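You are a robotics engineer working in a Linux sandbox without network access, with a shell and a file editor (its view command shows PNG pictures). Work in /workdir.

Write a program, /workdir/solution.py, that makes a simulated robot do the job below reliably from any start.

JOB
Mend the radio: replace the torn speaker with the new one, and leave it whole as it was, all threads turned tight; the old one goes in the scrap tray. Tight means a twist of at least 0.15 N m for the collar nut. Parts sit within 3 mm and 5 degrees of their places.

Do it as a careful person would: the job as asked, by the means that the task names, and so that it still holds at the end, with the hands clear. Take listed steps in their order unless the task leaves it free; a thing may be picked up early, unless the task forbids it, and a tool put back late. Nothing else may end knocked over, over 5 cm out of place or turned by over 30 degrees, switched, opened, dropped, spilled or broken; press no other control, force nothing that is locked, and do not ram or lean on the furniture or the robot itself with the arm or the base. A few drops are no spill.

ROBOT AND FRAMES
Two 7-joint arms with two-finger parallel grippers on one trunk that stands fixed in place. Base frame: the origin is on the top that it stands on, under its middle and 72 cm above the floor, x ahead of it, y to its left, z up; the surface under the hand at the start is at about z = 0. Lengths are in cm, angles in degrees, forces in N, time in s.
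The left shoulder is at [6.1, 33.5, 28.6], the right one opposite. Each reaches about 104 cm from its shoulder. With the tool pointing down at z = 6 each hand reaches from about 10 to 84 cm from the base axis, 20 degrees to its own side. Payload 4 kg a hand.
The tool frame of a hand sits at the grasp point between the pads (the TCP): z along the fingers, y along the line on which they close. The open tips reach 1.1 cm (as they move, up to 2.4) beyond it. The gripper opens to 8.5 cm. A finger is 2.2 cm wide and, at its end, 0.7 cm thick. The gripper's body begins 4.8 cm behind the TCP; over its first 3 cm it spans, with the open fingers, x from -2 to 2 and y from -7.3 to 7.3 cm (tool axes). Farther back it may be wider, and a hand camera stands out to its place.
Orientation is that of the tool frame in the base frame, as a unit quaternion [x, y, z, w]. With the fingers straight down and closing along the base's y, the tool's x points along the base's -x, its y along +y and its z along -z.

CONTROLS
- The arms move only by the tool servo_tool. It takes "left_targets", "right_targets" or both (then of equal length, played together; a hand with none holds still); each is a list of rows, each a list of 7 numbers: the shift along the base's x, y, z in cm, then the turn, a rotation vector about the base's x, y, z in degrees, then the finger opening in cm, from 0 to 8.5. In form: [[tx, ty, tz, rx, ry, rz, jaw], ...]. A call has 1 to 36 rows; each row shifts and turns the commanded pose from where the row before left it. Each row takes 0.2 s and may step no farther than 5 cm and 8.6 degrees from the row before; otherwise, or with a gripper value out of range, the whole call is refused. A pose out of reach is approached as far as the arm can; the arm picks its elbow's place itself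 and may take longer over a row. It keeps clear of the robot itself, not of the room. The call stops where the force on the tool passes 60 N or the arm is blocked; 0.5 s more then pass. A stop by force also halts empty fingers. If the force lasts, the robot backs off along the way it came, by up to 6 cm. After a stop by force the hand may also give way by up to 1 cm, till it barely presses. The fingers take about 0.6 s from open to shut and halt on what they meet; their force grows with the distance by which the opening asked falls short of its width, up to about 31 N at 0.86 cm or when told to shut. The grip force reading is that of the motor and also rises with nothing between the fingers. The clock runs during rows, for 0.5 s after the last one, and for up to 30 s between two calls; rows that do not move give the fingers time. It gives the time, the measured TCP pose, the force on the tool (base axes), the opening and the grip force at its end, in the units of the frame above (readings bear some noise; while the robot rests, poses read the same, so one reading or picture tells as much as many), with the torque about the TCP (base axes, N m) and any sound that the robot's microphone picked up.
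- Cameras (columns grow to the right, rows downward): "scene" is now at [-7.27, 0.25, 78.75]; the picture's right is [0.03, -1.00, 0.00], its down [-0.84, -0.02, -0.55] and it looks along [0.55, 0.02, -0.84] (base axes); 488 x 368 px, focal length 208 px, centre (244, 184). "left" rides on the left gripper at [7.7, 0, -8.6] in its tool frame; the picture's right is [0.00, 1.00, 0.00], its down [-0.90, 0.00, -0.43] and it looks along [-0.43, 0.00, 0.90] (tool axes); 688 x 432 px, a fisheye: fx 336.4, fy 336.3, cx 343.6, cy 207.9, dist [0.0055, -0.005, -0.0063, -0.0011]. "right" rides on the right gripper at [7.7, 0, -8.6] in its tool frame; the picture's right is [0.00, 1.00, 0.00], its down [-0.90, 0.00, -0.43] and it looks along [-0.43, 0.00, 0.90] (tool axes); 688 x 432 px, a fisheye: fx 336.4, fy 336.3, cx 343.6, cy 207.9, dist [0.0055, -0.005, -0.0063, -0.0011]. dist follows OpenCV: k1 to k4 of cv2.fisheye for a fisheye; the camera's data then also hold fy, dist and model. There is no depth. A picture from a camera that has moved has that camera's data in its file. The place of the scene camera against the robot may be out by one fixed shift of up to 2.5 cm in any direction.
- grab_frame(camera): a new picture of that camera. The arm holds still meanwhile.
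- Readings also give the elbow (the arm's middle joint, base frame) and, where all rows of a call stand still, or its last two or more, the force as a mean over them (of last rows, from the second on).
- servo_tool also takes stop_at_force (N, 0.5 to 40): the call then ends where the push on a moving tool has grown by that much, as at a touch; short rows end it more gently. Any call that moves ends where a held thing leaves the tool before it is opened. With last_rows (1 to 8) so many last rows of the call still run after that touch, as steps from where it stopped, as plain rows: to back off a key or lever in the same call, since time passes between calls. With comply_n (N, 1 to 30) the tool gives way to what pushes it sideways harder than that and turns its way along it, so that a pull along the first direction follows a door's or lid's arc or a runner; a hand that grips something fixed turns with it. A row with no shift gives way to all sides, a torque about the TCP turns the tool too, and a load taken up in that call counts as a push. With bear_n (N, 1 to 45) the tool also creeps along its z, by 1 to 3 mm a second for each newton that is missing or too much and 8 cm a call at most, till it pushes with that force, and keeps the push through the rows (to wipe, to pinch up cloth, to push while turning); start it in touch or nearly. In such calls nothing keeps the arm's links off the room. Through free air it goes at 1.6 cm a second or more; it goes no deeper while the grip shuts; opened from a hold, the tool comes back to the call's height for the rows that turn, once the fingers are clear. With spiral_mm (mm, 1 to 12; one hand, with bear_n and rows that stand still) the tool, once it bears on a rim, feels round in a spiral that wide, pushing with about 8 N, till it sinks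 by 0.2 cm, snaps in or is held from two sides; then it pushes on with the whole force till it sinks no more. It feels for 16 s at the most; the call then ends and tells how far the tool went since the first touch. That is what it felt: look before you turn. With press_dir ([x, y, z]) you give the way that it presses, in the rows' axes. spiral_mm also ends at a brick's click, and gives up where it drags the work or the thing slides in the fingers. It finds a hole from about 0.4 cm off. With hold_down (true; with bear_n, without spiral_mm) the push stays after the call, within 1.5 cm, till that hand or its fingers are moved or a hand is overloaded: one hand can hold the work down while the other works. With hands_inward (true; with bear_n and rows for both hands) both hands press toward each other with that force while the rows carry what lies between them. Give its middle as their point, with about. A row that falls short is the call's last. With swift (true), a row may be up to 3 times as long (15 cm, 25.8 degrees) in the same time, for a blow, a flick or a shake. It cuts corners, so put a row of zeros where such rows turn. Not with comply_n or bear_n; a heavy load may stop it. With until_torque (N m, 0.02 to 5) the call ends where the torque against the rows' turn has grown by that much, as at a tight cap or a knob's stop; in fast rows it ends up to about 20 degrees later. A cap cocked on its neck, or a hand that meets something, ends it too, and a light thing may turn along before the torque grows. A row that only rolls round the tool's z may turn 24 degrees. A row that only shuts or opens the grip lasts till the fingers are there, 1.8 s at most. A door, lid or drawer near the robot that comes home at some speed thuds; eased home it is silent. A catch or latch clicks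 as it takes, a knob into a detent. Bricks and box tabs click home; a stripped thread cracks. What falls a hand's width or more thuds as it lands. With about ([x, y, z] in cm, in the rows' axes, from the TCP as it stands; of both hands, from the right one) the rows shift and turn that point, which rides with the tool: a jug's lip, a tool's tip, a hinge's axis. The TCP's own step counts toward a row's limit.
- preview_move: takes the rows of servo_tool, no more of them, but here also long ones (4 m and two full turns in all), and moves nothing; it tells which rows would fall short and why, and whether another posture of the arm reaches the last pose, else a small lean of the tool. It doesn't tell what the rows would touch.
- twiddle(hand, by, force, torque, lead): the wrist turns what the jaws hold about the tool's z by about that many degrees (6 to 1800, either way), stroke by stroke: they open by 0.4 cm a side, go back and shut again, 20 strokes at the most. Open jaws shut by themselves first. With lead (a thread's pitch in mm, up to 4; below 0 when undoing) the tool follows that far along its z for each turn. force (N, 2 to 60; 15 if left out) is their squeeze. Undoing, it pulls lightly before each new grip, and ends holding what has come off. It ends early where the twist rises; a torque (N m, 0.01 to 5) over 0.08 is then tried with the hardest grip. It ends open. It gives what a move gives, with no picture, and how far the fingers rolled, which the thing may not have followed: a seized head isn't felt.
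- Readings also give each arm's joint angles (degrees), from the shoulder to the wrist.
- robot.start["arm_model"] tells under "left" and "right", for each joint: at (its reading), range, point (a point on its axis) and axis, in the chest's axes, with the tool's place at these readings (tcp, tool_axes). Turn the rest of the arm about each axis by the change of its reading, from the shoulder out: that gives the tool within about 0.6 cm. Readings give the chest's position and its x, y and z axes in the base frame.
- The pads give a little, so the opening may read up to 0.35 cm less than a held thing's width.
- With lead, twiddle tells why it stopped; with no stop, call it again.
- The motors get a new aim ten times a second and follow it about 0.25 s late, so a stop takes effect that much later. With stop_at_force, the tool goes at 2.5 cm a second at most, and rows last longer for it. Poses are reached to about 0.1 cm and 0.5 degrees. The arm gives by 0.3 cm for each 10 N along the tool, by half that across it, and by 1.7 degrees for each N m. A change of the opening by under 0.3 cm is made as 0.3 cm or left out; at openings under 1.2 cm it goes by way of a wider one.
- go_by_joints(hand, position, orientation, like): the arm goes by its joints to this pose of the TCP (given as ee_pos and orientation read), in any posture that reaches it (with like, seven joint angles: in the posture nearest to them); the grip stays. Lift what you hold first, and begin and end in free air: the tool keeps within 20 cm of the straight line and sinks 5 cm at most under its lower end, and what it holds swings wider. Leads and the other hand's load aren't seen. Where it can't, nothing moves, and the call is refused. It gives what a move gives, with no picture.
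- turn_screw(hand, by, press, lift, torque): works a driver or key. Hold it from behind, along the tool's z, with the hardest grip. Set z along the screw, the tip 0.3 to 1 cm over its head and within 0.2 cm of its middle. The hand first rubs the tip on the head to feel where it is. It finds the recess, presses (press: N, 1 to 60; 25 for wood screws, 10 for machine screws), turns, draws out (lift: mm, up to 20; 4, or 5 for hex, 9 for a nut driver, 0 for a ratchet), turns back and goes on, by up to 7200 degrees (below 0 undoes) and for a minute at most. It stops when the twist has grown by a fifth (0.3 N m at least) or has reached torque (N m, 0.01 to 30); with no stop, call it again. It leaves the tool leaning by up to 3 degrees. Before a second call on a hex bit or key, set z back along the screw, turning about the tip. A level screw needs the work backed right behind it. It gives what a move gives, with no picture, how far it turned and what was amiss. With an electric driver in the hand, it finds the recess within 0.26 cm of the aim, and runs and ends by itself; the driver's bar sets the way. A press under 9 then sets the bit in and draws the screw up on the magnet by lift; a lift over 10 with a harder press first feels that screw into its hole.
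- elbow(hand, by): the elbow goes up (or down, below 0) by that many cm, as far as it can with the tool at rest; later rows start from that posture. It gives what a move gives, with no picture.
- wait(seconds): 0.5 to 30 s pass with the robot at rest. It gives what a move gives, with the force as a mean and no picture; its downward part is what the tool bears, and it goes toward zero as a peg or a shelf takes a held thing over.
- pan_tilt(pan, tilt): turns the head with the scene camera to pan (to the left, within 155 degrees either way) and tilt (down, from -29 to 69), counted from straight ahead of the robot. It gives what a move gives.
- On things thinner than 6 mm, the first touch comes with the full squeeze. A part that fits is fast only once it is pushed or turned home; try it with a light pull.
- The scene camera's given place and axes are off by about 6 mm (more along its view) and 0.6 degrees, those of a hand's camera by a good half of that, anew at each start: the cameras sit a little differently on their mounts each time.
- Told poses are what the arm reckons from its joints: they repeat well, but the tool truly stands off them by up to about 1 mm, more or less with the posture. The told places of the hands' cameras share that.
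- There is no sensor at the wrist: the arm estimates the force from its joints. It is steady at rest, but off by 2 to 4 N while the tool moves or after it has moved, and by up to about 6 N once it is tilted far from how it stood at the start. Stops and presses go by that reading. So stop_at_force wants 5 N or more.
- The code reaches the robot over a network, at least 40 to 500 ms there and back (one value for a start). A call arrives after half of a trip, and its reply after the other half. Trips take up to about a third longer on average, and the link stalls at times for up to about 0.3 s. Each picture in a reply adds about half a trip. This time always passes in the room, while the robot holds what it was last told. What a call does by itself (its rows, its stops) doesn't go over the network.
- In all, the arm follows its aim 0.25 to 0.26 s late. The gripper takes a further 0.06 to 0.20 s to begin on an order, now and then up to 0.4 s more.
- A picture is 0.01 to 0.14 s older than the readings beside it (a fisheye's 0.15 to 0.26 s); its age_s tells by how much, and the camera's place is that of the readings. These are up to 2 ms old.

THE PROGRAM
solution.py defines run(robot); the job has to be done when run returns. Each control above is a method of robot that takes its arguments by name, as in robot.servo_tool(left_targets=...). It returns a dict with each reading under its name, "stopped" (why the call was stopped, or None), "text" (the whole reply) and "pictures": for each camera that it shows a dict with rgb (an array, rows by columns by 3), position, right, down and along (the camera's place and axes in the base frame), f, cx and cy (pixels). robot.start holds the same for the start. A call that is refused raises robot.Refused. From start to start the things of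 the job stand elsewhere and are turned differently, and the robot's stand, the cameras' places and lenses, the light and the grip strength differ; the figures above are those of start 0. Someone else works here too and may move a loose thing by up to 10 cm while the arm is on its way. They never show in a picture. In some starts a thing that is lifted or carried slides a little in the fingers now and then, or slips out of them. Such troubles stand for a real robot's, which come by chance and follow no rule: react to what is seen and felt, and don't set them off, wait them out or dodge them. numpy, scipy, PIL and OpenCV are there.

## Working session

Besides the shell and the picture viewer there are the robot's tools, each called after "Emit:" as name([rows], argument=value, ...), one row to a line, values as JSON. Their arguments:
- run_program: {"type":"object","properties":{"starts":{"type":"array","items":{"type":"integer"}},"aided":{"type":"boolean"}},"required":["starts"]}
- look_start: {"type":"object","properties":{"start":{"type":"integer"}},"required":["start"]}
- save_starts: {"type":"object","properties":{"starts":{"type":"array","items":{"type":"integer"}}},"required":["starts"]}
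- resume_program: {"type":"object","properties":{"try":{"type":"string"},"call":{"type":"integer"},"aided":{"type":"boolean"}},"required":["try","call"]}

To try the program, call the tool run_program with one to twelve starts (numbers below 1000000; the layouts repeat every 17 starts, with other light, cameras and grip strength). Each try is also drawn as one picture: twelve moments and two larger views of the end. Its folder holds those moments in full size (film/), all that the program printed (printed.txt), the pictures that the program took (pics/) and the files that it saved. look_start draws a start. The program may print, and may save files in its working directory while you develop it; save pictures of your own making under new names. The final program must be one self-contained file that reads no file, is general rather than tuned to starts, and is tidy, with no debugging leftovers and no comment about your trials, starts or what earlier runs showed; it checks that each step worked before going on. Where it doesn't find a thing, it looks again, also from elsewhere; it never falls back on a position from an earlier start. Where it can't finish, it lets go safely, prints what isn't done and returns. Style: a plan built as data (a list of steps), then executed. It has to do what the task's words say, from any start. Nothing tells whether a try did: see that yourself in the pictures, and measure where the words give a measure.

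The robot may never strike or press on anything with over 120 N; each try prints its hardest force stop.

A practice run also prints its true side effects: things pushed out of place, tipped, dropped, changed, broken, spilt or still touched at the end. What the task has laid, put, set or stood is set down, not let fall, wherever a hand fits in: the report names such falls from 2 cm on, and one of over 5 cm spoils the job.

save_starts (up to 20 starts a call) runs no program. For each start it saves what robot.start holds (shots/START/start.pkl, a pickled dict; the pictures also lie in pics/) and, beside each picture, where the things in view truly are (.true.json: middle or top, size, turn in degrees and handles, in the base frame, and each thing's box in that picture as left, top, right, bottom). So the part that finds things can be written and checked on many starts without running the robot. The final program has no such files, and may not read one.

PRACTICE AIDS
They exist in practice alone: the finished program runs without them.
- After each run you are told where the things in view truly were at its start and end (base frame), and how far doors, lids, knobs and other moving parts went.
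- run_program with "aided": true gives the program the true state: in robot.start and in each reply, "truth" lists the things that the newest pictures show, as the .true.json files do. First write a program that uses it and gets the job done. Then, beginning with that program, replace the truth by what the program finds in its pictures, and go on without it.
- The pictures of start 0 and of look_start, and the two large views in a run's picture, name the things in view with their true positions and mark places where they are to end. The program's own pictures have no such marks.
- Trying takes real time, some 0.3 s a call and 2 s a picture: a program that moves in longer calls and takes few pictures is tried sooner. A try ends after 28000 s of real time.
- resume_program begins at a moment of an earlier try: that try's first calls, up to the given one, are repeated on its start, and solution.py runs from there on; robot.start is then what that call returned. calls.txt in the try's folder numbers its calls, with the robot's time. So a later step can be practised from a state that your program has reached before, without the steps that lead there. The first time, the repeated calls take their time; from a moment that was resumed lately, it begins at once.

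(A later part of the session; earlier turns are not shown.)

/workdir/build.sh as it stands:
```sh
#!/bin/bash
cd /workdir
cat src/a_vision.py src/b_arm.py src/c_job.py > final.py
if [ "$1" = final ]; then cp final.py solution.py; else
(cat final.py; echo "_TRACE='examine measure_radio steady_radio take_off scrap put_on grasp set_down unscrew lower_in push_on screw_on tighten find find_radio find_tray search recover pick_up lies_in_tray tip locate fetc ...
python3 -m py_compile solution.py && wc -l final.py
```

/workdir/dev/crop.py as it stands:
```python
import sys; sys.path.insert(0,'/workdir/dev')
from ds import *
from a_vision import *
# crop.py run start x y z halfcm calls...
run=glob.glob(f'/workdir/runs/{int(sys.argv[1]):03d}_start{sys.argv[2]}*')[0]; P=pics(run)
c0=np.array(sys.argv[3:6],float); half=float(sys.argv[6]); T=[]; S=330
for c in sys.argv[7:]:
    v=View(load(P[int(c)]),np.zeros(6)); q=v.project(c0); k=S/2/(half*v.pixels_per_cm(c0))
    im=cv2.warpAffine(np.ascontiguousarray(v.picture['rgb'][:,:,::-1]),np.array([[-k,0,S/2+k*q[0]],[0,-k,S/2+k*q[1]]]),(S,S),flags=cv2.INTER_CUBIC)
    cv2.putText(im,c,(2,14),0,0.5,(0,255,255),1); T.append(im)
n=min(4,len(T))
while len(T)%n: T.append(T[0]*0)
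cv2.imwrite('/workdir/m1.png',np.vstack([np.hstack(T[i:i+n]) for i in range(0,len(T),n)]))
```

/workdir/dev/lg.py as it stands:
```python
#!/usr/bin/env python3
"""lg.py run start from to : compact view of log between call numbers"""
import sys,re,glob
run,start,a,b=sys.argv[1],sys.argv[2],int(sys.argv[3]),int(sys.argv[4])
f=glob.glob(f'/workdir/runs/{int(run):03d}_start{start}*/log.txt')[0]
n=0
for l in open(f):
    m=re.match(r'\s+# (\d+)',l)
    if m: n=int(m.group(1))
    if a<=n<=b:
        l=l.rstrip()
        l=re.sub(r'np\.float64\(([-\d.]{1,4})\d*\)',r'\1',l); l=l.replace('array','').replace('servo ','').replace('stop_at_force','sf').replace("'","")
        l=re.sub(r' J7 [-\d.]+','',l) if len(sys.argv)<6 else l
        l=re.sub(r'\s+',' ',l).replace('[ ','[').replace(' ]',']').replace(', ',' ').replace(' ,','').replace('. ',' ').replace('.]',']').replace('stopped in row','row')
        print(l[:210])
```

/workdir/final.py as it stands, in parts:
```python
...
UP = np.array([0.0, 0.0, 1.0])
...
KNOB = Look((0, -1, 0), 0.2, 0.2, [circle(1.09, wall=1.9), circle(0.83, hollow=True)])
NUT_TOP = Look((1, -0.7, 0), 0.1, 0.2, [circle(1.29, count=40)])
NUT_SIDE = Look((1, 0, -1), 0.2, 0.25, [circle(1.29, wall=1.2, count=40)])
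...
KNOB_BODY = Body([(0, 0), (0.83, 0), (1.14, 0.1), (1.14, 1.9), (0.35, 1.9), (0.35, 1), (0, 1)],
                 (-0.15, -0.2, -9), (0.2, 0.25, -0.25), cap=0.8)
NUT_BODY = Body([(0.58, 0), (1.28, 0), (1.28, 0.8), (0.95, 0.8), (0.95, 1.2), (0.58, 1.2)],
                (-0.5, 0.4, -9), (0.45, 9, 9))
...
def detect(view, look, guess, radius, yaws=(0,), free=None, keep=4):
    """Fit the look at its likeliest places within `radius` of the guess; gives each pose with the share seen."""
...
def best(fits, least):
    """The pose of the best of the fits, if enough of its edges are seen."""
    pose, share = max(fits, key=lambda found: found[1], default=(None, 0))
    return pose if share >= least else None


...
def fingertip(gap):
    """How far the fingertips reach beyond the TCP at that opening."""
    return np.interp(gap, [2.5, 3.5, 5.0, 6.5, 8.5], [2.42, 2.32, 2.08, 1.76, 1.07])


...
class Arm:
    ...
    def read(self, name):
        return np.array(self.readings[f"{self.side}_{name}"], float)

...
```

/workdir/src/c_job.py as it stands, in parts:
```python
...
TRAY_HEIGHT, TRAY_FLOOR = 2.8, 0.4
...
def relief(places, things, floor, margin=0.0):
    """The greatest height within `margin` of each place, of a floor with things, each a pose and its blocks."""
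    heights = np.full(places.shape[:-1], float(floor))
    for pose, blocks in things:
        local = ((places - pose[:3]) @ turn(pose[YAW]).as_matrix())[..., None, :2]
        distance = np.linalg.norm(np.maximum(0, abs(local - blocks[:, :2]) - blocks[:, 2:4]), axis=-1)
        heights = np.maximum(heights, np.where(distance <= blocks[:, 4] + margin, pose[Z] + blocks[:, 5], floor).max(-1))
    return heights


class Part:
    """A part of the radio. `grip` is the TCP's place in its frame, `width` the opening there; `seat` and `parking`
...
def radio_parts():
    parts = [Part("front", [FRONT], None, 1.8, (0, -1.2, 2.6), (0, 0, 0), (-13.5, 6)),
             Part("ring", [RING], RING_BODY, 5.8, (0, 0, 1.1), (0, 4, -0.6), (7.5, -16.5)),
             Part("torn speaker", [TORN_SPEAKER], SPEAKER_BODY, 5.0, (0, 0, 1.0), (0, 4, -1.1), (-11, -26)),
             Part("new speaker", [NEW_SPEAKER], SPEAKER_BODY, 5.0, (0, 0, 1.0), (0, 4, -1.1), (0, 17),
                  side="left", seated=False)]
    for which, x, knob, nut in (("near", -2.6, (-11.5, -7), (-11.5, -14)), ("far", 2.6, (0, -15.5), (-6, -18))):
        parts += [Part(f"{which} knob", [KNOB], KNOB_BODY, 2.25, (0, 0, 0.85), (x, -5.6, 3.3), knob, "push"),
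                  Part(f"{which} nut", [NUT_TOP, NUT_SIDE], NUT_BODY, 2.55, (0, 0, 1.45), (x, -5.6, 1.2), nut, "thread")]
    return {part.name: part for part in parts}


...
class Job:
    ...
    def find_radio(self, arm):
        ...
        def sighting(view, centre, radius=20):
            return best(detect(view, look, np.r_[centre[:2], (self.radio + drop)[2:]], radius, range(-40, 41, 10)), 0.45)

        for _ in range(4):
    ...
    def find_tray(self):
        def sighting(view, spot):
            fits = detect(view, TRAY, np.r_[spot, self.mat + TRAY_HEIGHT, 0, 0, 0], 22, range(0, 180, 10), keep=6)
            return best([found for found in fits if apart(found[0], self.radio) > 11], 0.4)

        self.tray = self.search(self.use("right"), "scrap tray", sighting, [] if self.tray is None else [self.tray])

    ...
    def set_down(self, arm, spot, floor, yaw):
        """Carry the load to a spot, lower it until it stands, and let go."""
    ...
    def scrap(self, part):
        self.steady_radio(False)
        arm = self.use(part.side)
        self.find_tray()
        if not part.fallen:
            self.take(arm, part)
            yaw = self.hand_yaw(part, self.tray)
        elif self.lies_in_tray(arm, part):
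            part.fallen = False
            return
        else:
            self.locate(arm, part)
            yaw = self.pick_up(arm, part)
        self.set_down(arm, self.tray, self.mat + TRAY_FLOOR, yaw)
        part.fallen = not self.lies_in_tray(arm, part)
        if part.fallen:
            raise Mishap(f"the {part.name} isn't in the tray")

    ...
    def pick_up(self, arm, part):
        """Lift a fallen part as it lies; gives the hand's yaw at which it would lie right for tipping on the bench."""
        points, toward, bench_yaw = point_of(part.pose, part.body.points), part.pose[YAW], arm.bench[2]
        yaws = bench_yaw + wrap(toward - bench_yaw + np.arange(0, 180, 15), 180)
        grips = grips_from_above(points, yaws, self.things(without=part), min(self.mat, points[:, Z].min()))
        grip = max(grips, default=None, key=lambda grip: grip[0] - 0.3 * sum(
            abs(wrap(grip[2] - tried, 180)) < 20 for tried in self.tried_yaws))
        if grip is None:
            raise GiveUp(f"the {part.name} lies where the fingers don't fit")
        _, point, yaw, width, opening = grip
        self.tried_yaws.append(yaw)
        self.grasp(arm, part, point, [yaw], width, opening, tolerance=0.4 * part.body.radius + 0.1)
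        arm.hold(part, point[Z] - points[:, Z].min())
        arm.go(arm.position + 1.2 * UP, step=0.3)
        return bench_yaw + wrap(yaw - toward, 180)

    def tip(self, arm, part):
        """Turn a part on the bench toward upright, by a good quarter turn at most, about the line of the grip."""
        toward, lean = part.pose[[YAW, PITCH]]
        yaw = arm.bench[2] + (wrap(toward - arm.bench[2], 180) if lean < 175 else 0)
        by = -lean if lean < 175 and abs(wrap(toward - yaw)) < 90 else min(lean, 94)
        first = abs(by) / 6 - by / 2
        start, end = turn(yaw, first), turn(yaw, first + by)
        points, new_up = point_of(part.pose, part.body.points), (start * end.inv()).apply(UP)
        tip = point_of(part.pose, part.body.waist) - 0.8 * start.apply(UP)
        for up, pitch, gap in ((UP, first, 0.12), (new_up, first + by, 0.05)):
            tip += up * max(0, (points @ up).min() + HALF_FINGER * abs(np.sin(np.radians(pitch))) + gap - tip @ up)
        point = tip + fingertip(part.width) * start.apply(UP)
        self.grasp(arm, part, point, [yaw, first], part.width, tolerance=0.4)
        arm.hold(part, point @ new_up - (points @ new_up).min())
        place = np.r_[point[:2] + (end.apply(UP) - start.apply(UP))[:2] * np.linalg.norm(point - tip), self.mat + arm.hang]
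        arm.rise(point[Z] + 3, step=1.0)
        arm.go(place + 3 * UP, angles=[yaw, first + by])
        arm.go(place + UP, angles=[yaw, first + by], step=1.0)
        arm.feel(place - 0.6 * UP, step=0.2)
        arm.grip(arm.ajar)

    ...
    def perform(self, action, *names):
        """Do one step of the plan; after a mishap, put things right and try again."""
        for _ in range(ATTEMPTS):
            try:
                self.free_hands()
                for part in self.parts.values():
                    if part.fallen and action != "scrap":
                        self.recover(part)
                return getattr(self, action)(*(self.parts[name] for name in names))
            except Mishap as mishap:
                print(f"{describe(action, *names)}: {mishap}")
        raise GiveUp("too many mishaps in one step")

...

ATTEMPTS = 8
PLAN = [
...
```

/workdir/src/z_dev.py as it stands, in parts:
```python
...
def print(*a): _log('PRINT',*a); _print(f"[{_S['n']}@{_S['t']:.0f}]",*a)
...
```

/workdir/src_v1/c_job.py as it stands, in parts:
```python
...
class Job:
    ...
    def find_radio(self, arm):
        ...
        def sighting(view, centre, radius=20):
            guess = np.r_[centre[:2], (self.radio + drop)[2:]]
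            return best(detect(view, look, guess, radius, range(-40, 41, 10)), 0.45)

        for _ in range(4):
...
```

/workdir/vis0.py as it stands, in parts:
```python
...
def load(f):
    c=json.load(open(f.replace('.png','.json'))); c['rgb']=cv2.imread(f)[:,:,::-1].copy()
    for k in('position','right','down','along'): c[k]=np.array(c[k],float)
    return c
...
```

```bash
cd /workdir && ls runs/027_start44 runs/027_start44/film; grep -n 'TRUE collar' runs/027_start44/log.txt | cut -c1-80; sed -n '415,420p' runs/027_start44/calls.txt | cut -c1-400; grep -rn -i 'twiddle' e*.py | head -20
```

```text
runs/027_start44:
calls.txt
film
film.png
log.txt
pics
printed.txt
solution.py
states.txt

runs/027_start44/film:
00_0s.png
01_50s.png
02_86s.png
03_124s.png
04_182s.png
05_260s.png
06_329s.png
07_458s.png
08_635s.png
09_789s.png
10_943s.png
11_1104s.png
12:        TRUE collar nut (39.4, 11.4, 6.8) -90.0 0
14:        TRUE collar nut (44.6, 11.4, 6.8) -90.0 0
90:        TRUE collar nut (39.4, 11.3, 6.8) -90.0 0
92:        TRUE collar nut (44.6, 11.3, 6.8) -90.0 0
196:        TRUE collar nut (30.4, 2.9, 1.8) -61.0 0
197:        TRUE collar nut (44.6, 11.2, 6.8) -90.0 0
267:        TRUE collar nut (35.9, -1.1, 1.8) 60.0 0
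623:        TRUE collar nut (39.2, 11.7, 6.8) -74.0 0
624:        TRUE collar nut (35.9, -1.2, 1.8) 60.0 0
702:        TRUE collar nut (39.1, 11.7, 6.8) -74.0 0
703:        TRUE collar nut (44.3, 11.6, 6.8) 46.0 0
722:        TRUE collar nut (44.3, 11.7, 6.8) 46.0 0
415 807.8 s servo_tool
416 808.9 s servo_tool
417 822.7 s twiddle
418 844.9 s twiddle
419 845.7 s servo_tool
420 847.2 s servo_tool
e11.py:7:    r=b.call('twiddle',hand=h,by=60,lead=1,torque=0.25); b.show(h,'tw'); b.look(h,('nut',))
e12.py:7:    r=b.call('twiddle',hand=h,by=60,lead=1,torque=0.25); b.show(h,'tw'); b.look(h,('nut',))
e4.py:8:        r=b.call('twiddle',hand=h,by=-180,lead=-1.5,force=25); b.show(h,'tw')
```

```bash
cd /workdir && python3 dev/ev.py 27 31 | cut -c1-400; python3 dev/lg.py 27 31 270 296 | grep -v -E 'PIC' | cut -c1-170; grep 'TRUE new' runs/027_start31/log.txt; python3 dev/ev.py 27 41 | cut -c1-300;python3 dev/ev.py 27 37 | cut -c1-300
```

```text
228 scrap ex247 T(46.4 -13.0 3.1 0)[46.4 -12.9 3.0 0 s0.70]
271 !! put on new speaker: the fingers missed the new speaker
279 !! put on new speaker: the new speaker doesn't stand where it was ex281[42.4 41.5 3.1 57 s0.75] PICK_UP291 T(42.2 44.6 3.1 58) ex306[42.2 44.7 3.0 57 s0.77] TIP316 T(42.1 44.8 2.7 0) ex331[42.1 44.9 2.5 0 s0.83]
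581 !! The radio is mended.
 # 270 530 l 1 [0.04 0.02 -0.1 0.24] -> [39.56 36.8 5.03] [-14.9 0 0.1] F [-3.3 -0.9 4.3] Tz -0.01 gap 6.41 0.5
 # 271 532 l 1 [0 0 0 0] -> [39.52 36.8 4.97] [-14.6 -0.1 -0.1] F [-0.5 -1.3 1.0] Tz 0.05 gap 0.0 26.5
PRINT put on new speaker: the fingers missed the new speaker
 # 272 534 l 1 [0 0 0 0] -> [39.61 36.78 4.95] [-14.6 -0.1 -0.1] F [0.5 -1.8 1.0] Tz 0.01 gap 6.25 0.0
> put_on new speaker
> steady_radio
> find_radio
 # 273 535 l 5 [0 0 8.7 0] -> [39.52 36.83 13.73] [-14.6 -0.2 -0.1] F [-0.5 0.5 -0.2] Tz -0.2 gap 6.28 0.1
 # 274 537 l 7 [6.13 -20.4 2.42 4.59] -> [45.68 16.41 16.01] [-10 0.2 -0.2] F [-0.6 -1.3 -0.5] Tz -0.07 gap 8.51 0.0
 TRUE new speaker (42.4 41.5 3.1) -69.0 58
 = fit CASE (([42.2  17.04 5.75 0.21 0  0]) 0.96)
> find new speaker
 # 276 540 l 7 [-2.7 19.74 -2.36 -0.02] -> [42.96 36.2 13.69] [-10.1 0 0.1] F [-0.4 -2.3 0.1] Tz 0.02 gap 8.51 0.0
 = detect NEW_SPEAKER [(([44.18 27.04 4.05 0.21 0  0]) 0.25) (([41.66 40.09 4.05 0.21 0  0]) 0.20)]
 # 278 542 l 5 [-3.43 0.56 12.31 0.1] -> [39.49 36.79 26.03] [-10.1 -0.3 0.1] F [-0.3 0.7 0.3] Tz -0.11 gap 8.51 0.1
 = detect NEW_SPEAKER [(([42.11 41.04 4.05 0.21 0  0]) 0.54) (([30.74 26.9  4.05 0.21 0  0]) 0.45)]
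PRINT put on new speaker: the new speaker doesnt stand where it was
> recover new speaker
> steady_radio
> locate new speaker
 # 280 543 l 2 [0.04 -0.03 -0.03 0.1] -> [39.64 36.67 26.0] [-10.1 0.3 -0] F [-0.7 0.3 1.8] Tz -0.09 gap 8.51 0.1
 = detect NEW_SPEAKER [(([30.78 26.82 4.05 0.21 0  0]) 0.41) (([42.01 41.05 4.05 0.21 0  0]) 0.37)]
 = patches [([42.73 41.16 2.6]) ([31.53 29.96 3.4]) ([32.73 57.56 2.6])]
> examine new speaker
 # 282 545 l 5 [8.09 4.49 -12.35 0.1] -> [47.68 41.18 13.62] [-10.1 -0.1 0.1] F [-1.5 -1.1 0.3] Tz 0.0 gap 8.51 0.0
 # 284 547 l 5 [1.05 -14.02 0.03 0.1] -> [48.7 27.12 13.67] [-10 0.2 -0.2] F [-1.4 -1.7 2.4] Tz 0.03 gap 8.51 0.0
 # 286 549 l 4 [-7.97 5.04 -0.02 -0.02] -> [40.7 32.17 13.65] [-9.6 -0.1 0] F [-2.2 -1.3 1.4] Tz -0.06 gap 8.51 0.1
 # 288 551 l 6 [0.03 17.99 0 -0.36] -> [40.78 50.25 13.62] [-10.1 0 0.1] F [0.1 -2.2 0.0] Tz -0.11 gap 8.51 0.1
 # 290 553 l 4 [7.95 4.91 0.03 0.1] -> [48.71 55.1 13.63] [-10.1 0 0.1] F [-0.4 -0.9 2.5] Tz 0.12 gap 8.51 0.0
 = fit_body (([42.38 41.5  3.09]) ([-0.43 -0.72 0.54]) 0.75)
> pick_up new speaker
> grasp new speaker
 # 292 561 l 14 [-6.65 -14.14 0.02 -110.8] -> [42.15 40.99 13.67] [-121.2 0.1 -0.4] F [-0.3 0.8 -1.0] Tz -0.14 gap 6.44 0.1
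 # 293 564 l 13 [-0.09 -0.03 -6.03 0] {sf: 12} -> [42.0 40.99 7.71] [-120.9 -0 -0.4] F [-1.6 0.0 1.3] Tz 0.07 gap 6.44 0.0
 # 294 565 l 2 [0.06 -0.03 -0.57 0.02] -> [42.03 40.99 7.16] [-120.9 -0.2 0.3] F [-0.2 -1.4 0.5] Tz 0.04 gap 6.44 0.1
 # 295 567 l 5 [0.03 -0.03 -2.42 0] {sf: 9} -> [42.13 40.92 4.73] [-120.9 -0.2 0.3] F [0.1 -1.5 2.0] Tz 0.15 gap 6.44 0.1
 # 296 568 l 1 [-0.07 0.04 0.01 0.02] -> [42.05 40.92 4.75] [-120.9 0 -0.3] F [-1.3 0.2 -1.7] Tz 0.05 gap 6.44 0.0
        TRUE new speaker (39.5, 36.7, 2.7) -78.0 0
        TRUE new speaker (39.5, 36.7, 2.6) -78.0 0
        TRUE new speaker (42.4, 41.5, 3.1) -69.0 58
        TRUE new speaker (42.2, 44.6, 3.1) -47.0 58
        TRUE new speaker (42.1, 44.8, 2.7) -64.0 0
        TRUE new speaker (42.1, 21.1, 8.1) -65.0 1
        TRUE new speaker (42.2, 21.0, 3.7) -65.0 0
        TRUE new speaker (42.2, 21.0, 3.6) -65.0 0
        TRUE new speaker (42.3, 20.9, 3.6) -65.0 0

222 scrap
235 !! scrap torn speaker: the torn speaker slipped out
236 scrap T(42.1 20.9 3.7 0) ex239[50.9 -15.4 3.2 68 s0.39] ex251[42.2 20.9 3.7 0 s0.80] PICK_UP261 ex274 T(46.5 -13.2 3.1 0)[46.6 -13.2 3.1 0 s0.67]
299 !! put on new speaker: the fingers missed the new speaker
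543 !! The radio is mended.

225 scrap ex242 T(46.3 -13.0 3.1 0)[46.4 -13.1 3.1 0 s0.67]
290 !! put on ring: the fingers missed the ring
515 !! The radio is mended.
```

```bash
cd /workdir && python3 dev/crop.py 27 31 42.4 41.5 3.1 3.6 283 285 287 289 291 277 279 275; python3 - <<'E'
import json,glob
f=sorted(glob.glob('/workdir/shots/*/pics/*scene*.true.json'))[0]
d=json.load(open(f))
for t in (d if isinstance(d,list) else d.get('things',d)):
    print(t)
E
```

```text
{'name': 'new speaker', 'centre': [40.8, 31.8, 2.7], 'size': [5.0, 5.0, 2.9], 'yaw': -94.0, 'tilt': 0, 'foot_top_z': [1.2, 4.1], 'box': [169, 182, 181, 193]}
{'name': 'radio front', 'centre': [42.0, 17.0, 6.5], 'size': [18.0, 10.6, 2.2], 'yaw': -90.0, 'tilt': 0, 'foot_top_z': [5.4, 7.6], 'box': [186, 172, 231, 194]}
{'name': 'collar nut', 'centre': [39.4, 11.4, 6.8], 'size': [2.6, 2.6, 1.2], 'yaw': -90.0, 'tilt': 0, 'foot_top_z': [6.2, 7.4]}
{'name': 'radio knob', 'centre': [39.4, 11.4, 8.6], 'size': [2.3, 2.3, 1.9], 'yaw': -90.0, 'tilt': 0, 'foot_top_z': [7.6, 9.5], 'box': [218, 181, 224, 188]}
{'name': 'collar nut', 'centre': [44.6, 11.4, 6.8], 'size': [2.6, 2.6, 1.2], 'yaw': -90.0, 'tilt': 0, 'foot_top_z': [6.2, 7.4]}
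{'name': 'radio knob', 'centre': [44.6, 11.4, 8.6], 'size': [2.3, 2.3, 1.9], 'yaw': -90.0, 'tilt': 0, 'foot_top_z': [7.6, 9.5], 'box': [219, 171, 225, 178]}
{'name': 'scrap tray', 'top': [46.5, -13.0, 1.6], 'size': [11.4, 10.4], 'yaw': -90.0}
{'name': 'scrap tray', 'centre': [46.5, -13.0, 2.6], 'size': [12.0, 11.0, 2.8], 'yaw': -90.0, 'tilt': 0, 'foot_top_z': [1.2, 4.0], 'box': [264, 168, 293, 191]}
{'name': 'glue tube', 'centre': [63.0, 45.0, 4.2], 'size': [2.0, 2.0, 6.0], 'yaw': -90.0, 'tilt': 0, 'foot_top_z': [1.2, 7.2], 'box': [153, 142, 161, 153]}
{'name': 'radio leaflet', 'centre': [66.5, 12.2, 13.3], 'size': [42.0, 19.3, 26.5], 'yaw': -91.0, 'tilt': 0, 'foot_top_z': [0.0, 26.5], 'box': [172, 95, 271, 165]}
{'name': 'paste jar', 'centre': [63.0, 54.0, 3.6], 'size': [4.4, 4.4, 4.8], 'yaw': -90.0, 'tilt': 0, 'foot_top_z': [1.2, 6.0], 'box': [133, 142, 146, 154]}
{'name': 'radio case', 'centre': [42.4, 17.0, 5.1], 'size': [18.0, 11.3, 7.8], 'yaw': -90.0, 'tilt': 0, 'foot_top_z': [1.2, 9.0], 'box': [186, 178, 232, 199]}
{'name': 'supplies mat', 'centre': [68.0, 49.5, 0.6], 'size': [20.0, 20.0, 1.2], 'yaw': -90.0, 'tilt': 0, 'foot_top_z': [0.0, 1.2], 'box': [127, 130, 177, 161]}
{'name': 'flux bottle', 'centre': [73.5, 42.7, 4.7], 'size': [3.2, 3.2, 7.0], 'yaw': -90.0, 'tilt': 0, 'foot_top_z': [1.2, 8.2], 'box': [162, 125, 172, 139]}
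{'name': 'solder tube', 'centre': [73.5, 49.5, 4.7], 'size': [2.4, 2.4, 7.0], 'yaw': -90.0, 'tilt': 0, 'foot_top_z': [1.2, 8.2], 'box': [149, 125, 158, 138]}
{'name': 'contact spray can', 'centre': [73.5, 56.3, 6.2], 'size': [3.8, 3.8, 10.0], 'yaw': -90.0, 'tilt': 0, 'foot_top_z': [1.2, 11.2], 'box': [135, 120, 147, 139]}
```

View /workdir/m1.png

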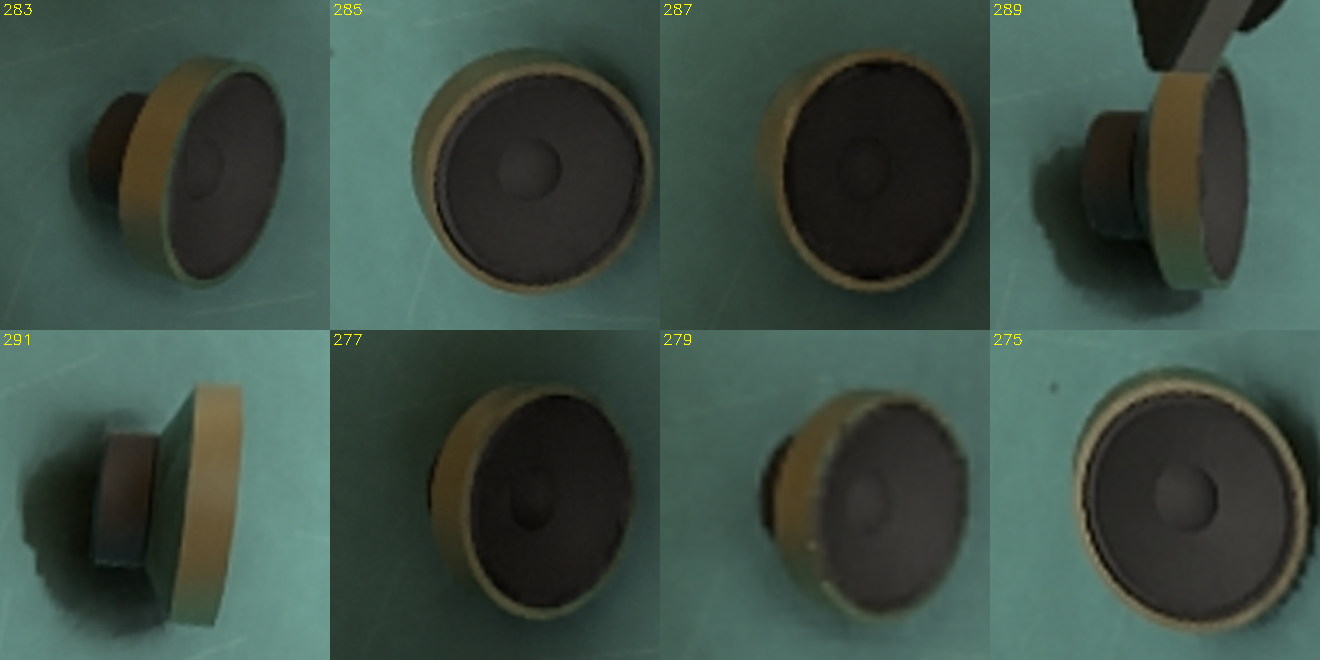

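```bash
cd /workdir && python3 - <<'E'
p='src/c_job.py'; s=open(p).read()
def rep(a,b):
    global s
    assert s.count(a)==1,(s.count(a),a)
    s=s.replace(a,b)
rep('''        self.set_down(arm, self.tray, self.mat + TRAY_FLOOR, yaw)
        part.fallen =''','''        self.set_down(arm, self.tray, self.mat + TRAY_FLOOR, yaw)
        self.find_tray()
        part.fallen =''')
rep('grip[0] - 0.3 * sum(','grip[0] - 0.45 * sum(')
rep('ATTEMPTS = 8','ATTEMPTS = 12')
rep('''            except Mishap as mishap:
                print(f"{describe''','''            except (Mishap, ValueError) as mishap:
                print(f"{describe''')
rep('''        heights = np.maximum(heights, np.where(distance <= blocks[:, 4] + margin, pose[Z] + blocks[:, 5], floor).max(-1))
''','''        tops = np.where(distance <= blocks[:, 4] + margin, pose[Z] + blocks[:, 5], floor)
        heights = np.maximum(heights, tops.max(-1))
''')
rep('''        parts += [Part(f"{which} knob", [KNOB], KNOB_BODY, 2.25, (0, 0, 0.85), (x, -5.6, 3.3), knob, "push"),
                  Part(f"{which} nut", [NUT_TOP, NUT_SIDE], NUT_BODY, 2.55, (0, 0, 1.45), (x, -5.6, 1.2), nut, "thread")]
''','''        parts += [
            Part(f"{which} knob", [KNOB], KNOB_BODY, 2.25, (0, 0, 0.85), (x, -5.6, 3.3), knob, "push"),
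            Part(f"{which} nut", [NUT_TOP, NUT_SIDE], NUT_BODY, 2.55, (0, 0, 1.45), (x, -5.6, 1.2), nut, "thread")]
''')
rep('''            return best(detect(view, look, np.r_[centre[:2], (self.radio + drop)[2:]], radius, range(-40, 41, 10)), 0.45)
''','''            guess = np.r_[centre[:2], (self.radio + drop)[2:]]
            return best(detect(view, look, guess, radius, range(-40, 41, 10)), 0.45)
''')
rep('''        place = np.r_[point[:2] + (end.apply(UP) - start.apply(UP))[:2] * np.linalg.norm(point - tip), self.mat + arm.hang]
''','''        place = np.r_[(tip + fingertip(part.width) * end.apply(UP))[:2], self.mat + arm.hang]
''')
open(p,'w').write(s)
E
./build.sh dev; awk 'length>120{print FILENAME":"FNR": "length}' final.py; cat dev/x5.py; python3 -m pyflakes final.py 2>&1 | head
```

```text
1227 final.py

# ---- practice: let parts go at random during carries
_rng=None; _done=set()
_carry=Job.carry
def _drop(self,arm,spot,yaw):
    part=arm.load; key=(part.name,_S['step'])
    if key in _done or part.fallen or _rng.random()>_P or not _WANT(part): _done.add(key); return _carry(self,arm,spot,yaw)
    _done.add(key)
    f=_rng.random(); mid=arm.position+(np.r_[spot[:2],0]-arm.position)*[f,f,0]
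    _carry(self,arm,mid,arm.angles[0])
    tilt=_rng.choice([0,1,1])*(part.body is not None)
    if tilt:
        try: arm.go(arm.position+1.2*UP,angles=[arm.angles[0],_rng.uniform(-30,35),_rng.uniform(-30,30)])
        except Mishap: pass
    a=arm.ajar; arm.grip(part.width+2.0); arm.ajar=a
    _log('DROP',part.name,_S['step'],round(f,2),tilt,arm.position)
    arm.rise(arm.position[Z]+1.5)
    part.fallen,part.pose=True,np.r_[arm.position,arm.angles]
    raise Mishap('dropped')
Job.carry=_drop
_WANT=lambda part: True
_P=0.6
_perform=Job.perform
def _perf(self,*a):
    _S['step']=a[0]; return _perform(self,*a)
Job.perform=_perf
_print0=_print
def _print(*a):
    if 'dropped' not in str(a): _print0(*[str(x)[:140] for x in a])
_run2=run
def run(robot):
    global _rng
    _rng=np.random.default_rng(int(robot.start['pictures']['scene']['rgb'].sum()))
    _run2(robot)
python3.13: No module named pyflakes
```

```bash
cd /workdir && sed -i 's/^_P=0.6/_P=0.45/' dev/x5.py && ./build.sh dev dev/x5.py
```

```text
1227 final.py
```

Emit:
run_program(starts=[39,50,51,52,53,55], aided=true)

```text
start 39: the program ran to its end; ended at 1761 s after 826 calls; force stops 0; side effects: none; picture: runs/028_start39/film.png
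truly, at the start (base frame, cm): new speaker middle [53.0, 17.0, 2.7], turned -57.0 degrees; radio front middle [42.0, 17.0, 6.5], turned -90.0 degrees; collar nut middle [39.4, 11.4, 6.8], turned -90.0 degrees; radio knob middle [39.4, 11.4, 8.6], turned -90.0 degrees; collar nut middle [44.6, 11.4, 6.8], turned -90.0 degrees; radio knob middle [44.6, 11.4, 8.6], turned -90.0 degrees; scrap tray top [46.5, -13.0, 1.6], turned -90.0 degrees; glue tube middle [63.0, 45.0, 4.2], turned -90.0 degrees; radio leaflet middle [67.5, 17.0, 13.3], turned -90.0 degrees; paste jar middle [63.0, 54.0, 3.6], turned -90.0 degrees; flux bottle middle [73.5, 42.7, 4.7], turned -90.0 degrees; scrap tray middle [46.5, -13.0, 2.6], turned -90.0 degrees; radio case middle [42.4, 17.0, 5.1], turned -90.0 degrees; supplies mat middle [68.0, 49.5, 0.6], turned -90.0 degrees; solder tube middle [73.5, 49.5, 4.7], turned -90.0 degrees; teal work mat middle [38.0, 17.0, 0.6], turned -90.0 degrees
truly, at the end (base frame, cm): radio front middle [42.2, 16.6, 6.5], turned -91.0 degrees; collar nut middle [39.4, 11.1, 6.8], turned -77.0 degrees; radio knob middle [39.4, 11.1, 8.6], turned -99.0 degrees; collar nut middle [44.6, 11.0, 6.8], turned -101.0 degrees; radio knob middle [44.6, 11.0, 8.6], turned -91.0 degrees; torn speaker middle [46.2, -10.4, 3.1], turned -93.0 degrees; scrap tray top [46.5, -13.1, 1.6], turned -90.0 degrees; scrap tray middle [46.5, -13.1, 2.6], turned -90.0 degrees; blue cloth middle [27.3, 66.9, 2.1], its own corners [[34.6, 75.7, 0.1], [23.8, 73.7, 0.1], [21.6, 57.8, 0.1], [39.1, 67.4, 1.5]], 22% lying open; glue tube middle [63.0, 45.0, 4.2], turned -90.0 degrees; paste jar middle [63.0, 54.0, 3.6], turned -90.0 degrees; radio case middle [42.5, 16.7, 5.1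], turned -91.0 degrees; supplies mat middle [68.0, 49.5, 0.6], turned -90.0 degrees; teal work mat middle [38.0, 17.0, 0.6], turned -90.0 degrees; contact spray can middle [73.5, 56.3, 6.2], turned -90.0 degrees; solder tube middle [73.5, 49.5, 4.7], turned -90.0 degrees
[215@453] take off near nut: the near nut slipped out
[239@493] take off near nut: the near nut slipped out
[572@1140] put on ring: the fingers missed the ring
[826@1761] The radio is mended.

start 50: the program ran to its end; ended at 2501 s after 1625 calls; force stops 0; side effects: none; picture: runs/028_start50/film.png
truly, at the start (base frame, cm): new speaker middle [52.3, 24.0, 2.7], turned -3.0 degrees; radio front middle [42.0, 17.0, 6.5], turned -90.0 degrees; collar nut middle [39.4, 11.4, 6.8], turned -90.0 degrees; radio knob middle [39.4, 11.4, 8.6], turned -90.0 degrees; collar nut middle [44.6, 11.4, 6.8], turned -90.0 degrees; radio knob middle [44.6, 11.4, 8.6], turned -90.0 degrees; scrap tray top [46.5, -13.0, 1.6], turned -90.0 degrees; scrap tray middle [46.5, -13.0, 2.6], turned -90.0 degrees; radio case middle [42.4, 17.0, 5.1], turned -90.0 degrees; teal work mat middle [38.0, 17.0, 0.6], turned -90.0 degrees; radio leaflet middle [67.5, 17.0, 13.3], turned -90.0 degrees
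truly, at the end (base frame, cm): new speaker middle [42.1, 18.4, 3.7], turned -120.0 degrees; speaker ring middle [42.9, 9.3, 3.9], turned -110.0 degrees; radio front middle [28.8, 22.9, 2.3], turned -91.0 degrees; collar nut middle [30.4, 3.0, 1.8], turned -143.0 degrees; radio knob middle [30.6, 9.9, 2.2], turned -91.0 degrees; collar nut middle [35.8, -1.2, 1.8], turned 60.0 degrees; radio knob middle [41.9, 1.4, 2.2], turned -15.0 degrees; torn speaker middle [46.6, -13.1, 3.1], turned -92.0 degrees; scrap tray top [46.5, -13.1, 1.6], turned -90.0 degrees; scrap tray middle [46.5, -13.1, 2.6], turned -90.0 degrees; blue cloth middle [27.3, 66.9, 2.1], its own corners [[34.6, 75.7, 0.1], [23.8, 73.7, 0.1], [21.6, 57.8, 0.1], [39.1, 67.4, 1.5]], 22% lying open; glue tube middle [63.0, 45.0, 4.2], turned -90.0 degrees; paste jar middle [63.0, 54.0, 3.6], turned -90.0 degrees; radio case middle [42.0, 14.3, 5.1], turned -98.0 degrees; supplies mat middle [68.0, 49.5, 0.6], turned -90.0 degrees; teal work mat middle [38.0, 16.9, 0.6], turned -90.0 degrees
[289@528] take off near nut: the near nut is nowhere to be seen
[381@646] take off near nut: the near nut is nowhere to be seen
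[463@753] take off near nut: the near nut is nowhere to be seen
[535@846] take off near nut: the near nut is nowhere to be seen
[617@954] take off near nut: the near nut is nowhere to be seen
[689@1050] take off near nut: the near nut is nowhere to be seen
[761@1145] take off near nut: the near nut is nowhere to be seen
[853@1265] take off near nut: the near nut is nowhere to be seen
[925@1359] take off near nut: the near nut is nowhere to be seen
[1007@1464] take off near nut: the near nut is nowhere to be seen
[1180@1792] take off ring: the fingers missed the ring
[1432@2212] put on ring: the fingers ran into something at the ring
[1450@2238] put on ring: the fingers ran into something at the ring
[1468@2264] put on ring: the fingers ran into something at the ring
[1487@2293] put on ring: the fingers ran into something at the ring
[1505@2319] put on ring: the fingers ran into something at the ring
[1523@2345] put on ring: the fingers ran into something at the ring
[1541@2371] put on ring: the fingers ran into something at the ring
[1561@2401] put on ring: the fingers missed the ring
[1580@2429] put on ring: the fingers ran into something at the ring
[1600@2461] put on ring: the fingers ran into something at the ring
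[1620@2492] put on ring: the fingers ran into something at the ring
[1625@2500] Stopped: too many mishaps in one step. Not done: put on ring; put on front; put on near nut; put on far nut; put on near knob; put on far kn

start 51: the program ran to its end; ended at 1808 s after 990 calls; force stops 0; side effects: none; picture: runs/028_start51/film.png
truly, at the start (base frame, cm): new speaker middle [40.8, 31.8, 2.7], turned -94.0 degrees; radio front middle [42.0, 17.0, 6.5], turned -90.0 degrees; collar nut middle [39.4, 11.4, 6.8], turned -90.0 degrees; radio knob middle [39.4, 11.4, 8.6], turned -90.0 degrees; collar nut middle [44.6, 11.4, 6.8], turned -90.0 degrees; radio knob middle [44.6, 11.4, 8.6], turned -90.0 degrees; scrap tray top [46.5, -13.0, 1.6], turned -90.0 degrees; glue tube middle [63.0, 45.0, 4.2], turned -90.0 degrees; paste jar middle [63.0, 54.0, 3.6], turned -90.0 degrees; flux bottle middle [73.5, 42.7, 4.7], turned -90.0 degrees; radio leaflet middle [66.5, 12.2, 13.3], turned -91.0 degrees; radio case middle [42.4, 17.0, 5.1], turned -90.0 degrees; solder tube middle [73.5, 49.5, 4.7], turned -90.0 degrees; supplies mat middle [68.0, 49.5, 0.6], turned -90.0 degrees; teal work mat middle [38.0, 17.0, 0.6], turned -90.0 degrees; scrap tray middle [46.5, -13.0, 2.6], turned -90.0 degrees
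truly, at the end (base frame, cm): radio front middle [43.5, 16.6, 6.5], turned -95.0 degrees; collar nut middle [40.3, 11.3, 6.8], turned -35.0 degrees; radio knob middle [40.3, 11.3, 8.6], turned -60.0 degrees; collar nut middle [45.5, 10.8, 6.8], turned 67.0 degrees; radio knob middle [45.5, 10.8, 8.6], turned -91.0 degrees; torn speaker middle [47.0, -14.2, 3.1], turned -7.0 degrees; scrap tray top [46.5, -13.1, 1.6], turned -90.0 degrees; scrap tray middle [46.5, -13.1, 2.6], turned -90.0 degrees; blue cloth middle [27.3, 66.9, 2.1], its own corners [[34.6, 75.7, 0.1], [23.8, 73.7, 0.1], [21.6, 57.8, 0.1], [39.1, 67.4, 1.5]], 22% lying open; glue tube middle [63.0, 45.0, 4.2], turned -90.0 degrees; paste jar middle [63.0, 54.0, 3.6], turned -90.0 degrees; radio case middle [43.8, 16.6, 5.1], turned -95.0 degrees; supplies mat middle [68.0, 49.5, 0.6], turned -90.0 degrees; teal work mat middle [38.0, 16.9, 0.6], turned -90.0 degrees; contact spray can middle [73.5, 56.3, 6.2], turned -90.0 degrees; solder tube middle [73.5, 49.5, 4.7], turned -90.0 degrees
[287@553] take off ring: the fingers ran into something at the ring
[449@805] scrap torn speaker: the fingers missed the torn speaker
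[483@855] scrap torn speaker: the fingers missed the torn speaker
[515@905] scrap torn speaker: the fingers missed the torn speaker
[990@1808] The radio is mended.

start 52: the program ran to its end; ended at 1319 s after 676 calls; force stops 0; side effects: rd case was pushed out of place; picture: runs/028_start52/film.png
truly, at the start (base frame, cm): new speaker middle [53.4, 32.6, 2.7], turned -7.0 degrees; radio front middle [42.0, 17.0, 6.5], turned -90.0 degrees; collar nut middle [39.4, 11.4, 6.8], turned -90.0 degrees; radio knob middle [39.4, 11.4, 8.6], turned -90.0 degrees; collar nut middle [44.6, 11.4, 6.8], turned -90.0 degrees; radio knob middle [44.6, 11.4, 8.6], turned -90.0 degrees; scrap tray top [46.5, -13.0, 1.6], turned -90.0 degrees; glue tube middle [63.0, 45.0, 4.2], turned -90.0 degrees; paste jar middle [63.0, 54.0, 3.6], turned -90.0 degrees; radio case middle [42.4, 17.0, 5.1], turned -90.0 degrees; radio leaflet middle [67.5, 17.0, 13.3], turned -90.0 degrees; teal work mat middle [38.0, 17.0, 0.6], turned -90.0 degrees; flux bottle middle [73.5, 42.7, 4.7], turned -90.0 degrees; supplies mat middle [68.0, 49.5, 0.6], turned -90.0 degrees; solder tube middle [73.5, 49.5, 4.7], turned -90.0 degrees; scrap tray middle [46.5, -13.0, 2.6], turned -90.0 degrees
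truly, at the end (base frame, cm): new speaker middle [39.4, -2.1, 5.2], turned -76.0 degrees; speaker ring middle [31.0, -7.7, 5.3], turned -173.0 degrees; radio front middle [28.6, 22.9, 2.3], turned -90.0 degrees; collar nut middle [30.5, 3.0, 1.8], turned 60.0 degrees; radio knob middle [30.6, 10.0, 2.2], turned -90.0 degrees; collar nut middle [36.3, -1.1, 1.9], turned 60.0 degrees; radio knob middle [42.2, 1.5, 2.2], turned -90.0 degrees; torn speaker middle [46.6, -13.3, 3.0], turned -88.0 degrees; scrap tray top [46.6, -13.4, 1.6], turned -88.0 degrees; radio case middle [35.6, -3.8, 6.2], turned -162.0 degrees; scrap tray middle [46.6, -13.4, 2.6], turned -88.0 degrees; blue cloth middle [27.3, 66.9, 2.1], its own corners [[34.6, 75.7, 0.1], [23.8, 73.7, 0.1], [21.6, 57.8, 0.1], [39.1, 67.4, 1.5]], 22% lying open; glue tube middle [63.0, 45.0, 4.2], turned -90.0 degrees; paste jar middle [63.0, 54.0, 3.6], turned -90.0 degrees; supplies mat middle [68.0, 49.5, 0.6], turned -90.0 degrees; teal work mat middle [38.0, 17.0, 0.6], turned -90.0 degrees
[427@876] put on ring: the fingers missed the ring
[447@911] put on ring: the fingers missed the ring
[469@949] put on ring: the fingers missed the ring
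[490@985] put on ring: the fingers ran into something at the ring
[509@1018] put on ring: the fingers missed the ring
[530@1052] put on ring: the fingers missed the ring
[549@1089] put on ring: the fingers ran into something at the ring
[570@1129] put on ring: the fingers missed the ring
[628@1236] put on ring: the fingers ran into something at the ring
[650@1273] put on ring: the ring slipped out
[671@1309] put on ring: the fingers ran into something at the ring
[676@1318] Stopped: too many mishaps in one step. Not done: put on ring; put on front; put on near nut; put on far nut; put on near knob; put on far kn

start 53: the program ran to its end; ended at 1682 s after 945 calls; force stops 0; side effects: none; picture: runs/028_start53/film.png
truly, at the start (base frame, cm): new speaker middle [49.0, 34.2, 2.7], turned -61.0 degrees; radio front middle [42.0, 17.0, 6.5], turned -90.0 degrees; collar nut middle [39.4, 11.4, 6.8], turned -90.0 degrees; radio knob middle [39.4, 11.4, 8.6], turned -90.0 degrees; collar nut middle [44.6, 11.4, 6.8], turned -90.0 degrees; radio knob middle [44.6, 11.4, 8.6], turned -90.0 degrees; scrap tray top [46.5, -13.0, 1.6], turned -90.0 degrees; scrap tray middle [46.5, -13.0, 2.6], turned -90.0 degrees; radio case middle [42.4, 17.0, 5.1], turned -90.0 degrees; glue tube middle [63.0, 45.0, 4.2], turned -90.0 degrees; teal work mat middle [38.0, 17.0, 0.6], turned -90.0 degrees; radio leaflet middle [66.4, 16.6, 13.3], turned -89.0 degrees; paste jar middle [63.0, 54.0, 3.6], turned -90.0 degrees; flux bottle middle [73.5, 42.7, 4.7], turned -90.0 degrees; solder tube middle [73.5, 49.5, 4.7], turned -90.0 degrees; supplies mat middle [68.0, 49.5, 0.6], turned -90.0 degrees
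truly, at the end (base frame, cm): radio front middle [42.5, 16.9, 6.5], turned -91.0 degrees; collar nut middle [39.8, 11.4, 6.8], turned 162.0 degrees; radio knob middle [39.8, 11.4, 8.6], turned -149.0 degrees; collar nut middle [45.0, 11.3, 6.8], turned 74.0 degrees; radio knob middle [45.0, 11.3, 8.6], turned -35.0 degrees; torn speaker middle [46.4, -12.9, 3.1], turned -93.0 degrees; scrap tray top [46.5, -13.0, 1.6], turned -90.0 degrees; scrap tray middle [46.5, -13.0, 2.6], turned -90.0 degrees; blue cloth middle [27.3, 66.9, 2.1], its own corners [[34.6, 75.7, 0.1], [23.8, 73.7, 0.1], [21.6, 57.8, 0.1], [39.1, 67.4, 1.5]], 22% lying open; glue tube middle [63.0, 45.0, 4.2], turned -90.0 degrees; paste jar middle [63.0, 54.0, 3.6], turned -90.0 degrees; radio case middle [42.8, 16.9, 5.1], turned -91.0 degrees; supplies mat middle [68.0, 49.5, 0.6], turned -90.0 degrees; teal work mat middle [38.1, 17.0, 0.6], turned -90.0 degrees; contact spray can middle [73.5, 56.3, 6.2], turned -90.0 degrees; solder tube middle [73.5, 49.5, 4.7], turned -90.0 degrees
[548@948] put on ring: the ring has slid in the fingers
[757@1331] put on far nut: the far nut slipped out
[945@1682] The radio is mended.

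start 55: the program ran to its end; ended at 1857 s after 1047 calls; force stops 0; side effects: none; picture: runs/028_start55/film.png
truly, at the start (base frame, cm): new speaker middle [50.1, 34.4, 2.7], turned -136.0 degrees; radio front middle [42.0, 17.0, 6.5], turned -90.0 degrees; collar nut middle [39.4, 11.4, 6.8], turned -90.0 degrees; radio knob middle [39.4, 11.4, 8.6], turned -90.0 degrees; collar nut middle [44.6, 11.4, 6.8], turned -90.0 degrees; radio knob middle [44.6, 11.4, 8.6], turned -90.0 degrees; scrap tray top [46.5, -13.0, 1.6], turned -90.0 degrees; scrap tray middle [46.5, -13.0, 2.6], turned -90.0 degrees; radio case middle [42.4, 17.0, 5.1], turned -90.0 degrees; teal work mat middle [38.0, 17.0, 0.6], turned -90.0 degrees; glue tube middle [63.0, 45.0, 4.2], turned -90.0 degrees; radio leaflet middle [67.5, 17.0, 13.3], turned -90.0 degrees; paste jar middle [63.0, 54.0, 3.6], turned -90.0 degrees
truly, at the end (base frame, cm): radio front middle [42.5, 16.8, 6.5], turned -90.0 degrees; collar nut middle [39.8, 11.2, 6.8], turned -117.0 degrees; radio knob middle [39.8, 11.2, 8.6], turned 34.0 degrees; collar nut middle [45.0, 11.2, 6.8], turned 19.0 degrees; radio knob middle [45.0, 11.2, 8.6], turned -118.0 degrees; torn speaker middle [46.8, -13.0, 3.1], turned -25.0 degrees; scrap tray top [46.5, -13.0, 1.6], turned -90.0 degrees; scrap tray middle [46.5, -13.0, 2.6], turned -90.0 degrees; blue cloth middle [27.3, 66.9, 2.1], its own corners [[34.6, 75.7, 0.1], [23.8, 73.7, 0.1], [21.6, 57.8, 0.1], [39.1, 67.4, 1.5]], 22% lying open; glue tube middle [63.0, 45.0, 4.2], turned -90.0 degrees; paste jar middle [63.0, 54.0, 3.6], turned -90.0 degrees; radio case middle [42.8, 16.8, 5.1], turned -90.0 degrees; supplies mat middle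 [68.0, 49.5, 0.6], turned -90.0 degrees; teal work mat middle [38.1, 17.0, 0.6], turned -90.0 degrees; contact spray can middle [73.5, 56.3, 6.2], turned -90.0 degrees; solder tube middle [73.5, 49.5, 4.7], turned -90.0 degrees
[441@789] put on new speaker: the fingers missed the new speaker
[1047@1857] The radio is mended.
```

```bash
cd /workdir; grep -n DROP runs/028_start5[02]/log.txt | cut -c1-140; python3 dev/ev.py 28 52 395 680 | cut -c1-260; python3 dev/ev.py 28 50 1390 1630 | cut -c1-260;  python3 dev/ev.py 28 50 190 390 | cut -c1-700
```

```text
runs/028_start50/log.txt:119:DROP far knob take_off 0.81 1 [42.54  3.2   7.5 ]
runs/028_start50/log.txt:311:DROP near nut take_off 0.09 1 [38.75 10.53 13.75]
runs/028_start50/log.txt:1689:DROP ring take_off 0.1 1 [42.99 18.52  9.95]
runs/028_start50/log.txt:1943:DROP new speaker put_on 0.1 1 [51.31 23.59 11.73]
runs/028_start50/log.txt:2062:DROP ring put_on 0.53 1 [45.55 10.9  13.13]
runs/028_start52/log.txt:293:DROP front take_off 0.44 0 [36.23 18.35 13.2 ]
runs/028_start52/log.txt:389:DROP ring take_off 0.76 1 [48.11  5.52  9.96]
runs/028_start52/log.txt:541:DROP new speaker put_on 0.17 0 [51.46 30.72  7.41]
runs/028_start52/log.txt:622:DROP ring put_on 0.61 0 [45.15 13.09 11.87]

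405 DROP ring put_on 0.61 T(45.1 11.5 5.0 33) ex409[45.1 11.6 5.0 35 s0.80] PICK_UP419
427 !! put on ring: the fingers missed the ring T(45.0 11.6 4.9 32) ex431[45.0 11.6 4.9 33 s0.78] PICK_UP441
447 !! put on ring: the fingers missed the ring T(45.0 10.9 4.9 30) ex451[45.1 10.9 4.9 32 s0.78] PICK_UP461
469 !! put on ring: the fingers missed the ring T(45.0 10.9 4.9 31) ex473[45.1 11.0 4.9 33 s0.78] PICK_UP483
490 !! put on ring: the fingers ran into something at the ring ex493[45.0 10.9 4.9 32 s0.78] PICK_UP503
509 !! put on ring: the fingers missed the ring T(45.0 11.0 4.9 31) ex513[45.0 11.0 5.0 32 s0.78] PICK_UP523
530 !! put on ring: the fingers missed the ring T(44.9 10.7 4.9 31) ex534[44.9 10.7 5.0 33 s0.77] PICK_UP544
549 !! put on ring: the fingers ran into something at the ring ex552[44.9 10.7 4.9 32 s0.77] PICK_UP562
570 !! put on ring: the fingers missed the ring T(44.9 10.8 4.9 31) ex574[45.0 10.7 4.9 33 s0.78] PICK_UP584 T(30.8 -8.1 5.3 31) ex601[30.8 -8.1 5.4 148 s0.54] ex613[30.9 -8.1 5.3 20 s0.68] PICK_UP623
628 !! put on ring: the fingers ran into something at the ring ex631[30.9 -8.2 5.3 23 s0.74] PICK_UP641
650 !! put on ring: the ring slipped out T(31.0 -7.7 5.3 30) ex654[31.0 -7.7 5.3 31 s0.79] PICK_UP664
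671 !! put on ring: the fingers ran into something at the ring
676 !! Stopped: too many mishaps in one step. Not done: put on ring; put on front; put on near nut; put on far

1412 DROP ring put_on 0.53 T(44.1 11.8 3.9 9) ex1415[44.1 11.7 4.0 8 s0.75] PICK_UP1425
1432 !! put on ring: the fingers ran into something at the ring ex1435[44.1 11.7 3.8 8 s0.76] PICK_UP1445
1450 !! put on ring: the fingers ran into something at the ring ex1453[44.1 11.7 3.9 8 s0.74] PICK_UP1463
1468 !! put on ring: the fingers ran into something at the ring ex1471[44.1 11.7 3.8 8 s0.75] PICK_UP1481
1487 !! put on ring: the fingers ran into something at the ring ex1490[44.1 11.7 3.8 8 s0.77] PICK_UP1500
1505 !! put on ring: the fingers ran into something at the ring ex1508[44.1 11.7 3.8 8 s0.74] PICK_UP1518
1523 !! put on ring: the fingers ran into something at the ring ex1526[44.1 11.7 3.8 8 s0.74] PICK_UP1536
1541 !! put on ring: the fingers ran into something at the ring ex1544[44.1 11.6 3.9 8 s0.75] PICK_UP1554
1561 !! put on ring: the fingers missed the ring T(42.9 9.3 3.9 9) ex1565[43.0 9.2 3.9 8 s0.77] PICK_UP1575
1580 !! put on ring: the fingers ran into something at the ring ex1583[43.0 9.2 3.8 8 s0.75] PICK_UP1593
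1600 !! put on ring: the fingers ran into something at the ring ex1603[43.0 9.2 3.9 8 s0.76] PICK_UP1613
1620 !! put on ring: the fingers ran into something at the ring
1625 !! Stopped: too many mishaps in one step. Not done: put on ring; put on front; put on near nut; put on far

213 DROP near nut take_off T(39.2 10.9 8.8 54) T(44.7 11.2 6.8 0) ex219[39.2 10.8 8.6 39 s0.50] ex229[48.8 14.4 1.0 81 s0.39] ex241[44.7 11.0 6.7 0 s0.72] ex253[47.4 14.7 0.6 80 s0.44] ex269[39.3 6.7 1.6 51 s0.31] ex279[46.8 8.3 0.5 59 s0.33]
289 !! take off near nut: the near nut is nowhere to be seen ex291[39.3 10.9 8.5 34 s0.50] ex301[48.6 14.2 2.2 82 s0.33] ex315[39.3 10.9 8.4 28 s0.47] ex325[48.7 14.0 2.0 80 s0.35] ex335[44.7 11.1 6.7 0 s0.71] ex349[47.6 14.1 0.5 100 s0.38] ex361[39.3 6.7 1.7 51 s0.31] ex371[46.7 8.3 1.0 70 s0.31]
381 !! take off near nut: the near nut is nowhere to be seen ex383
```

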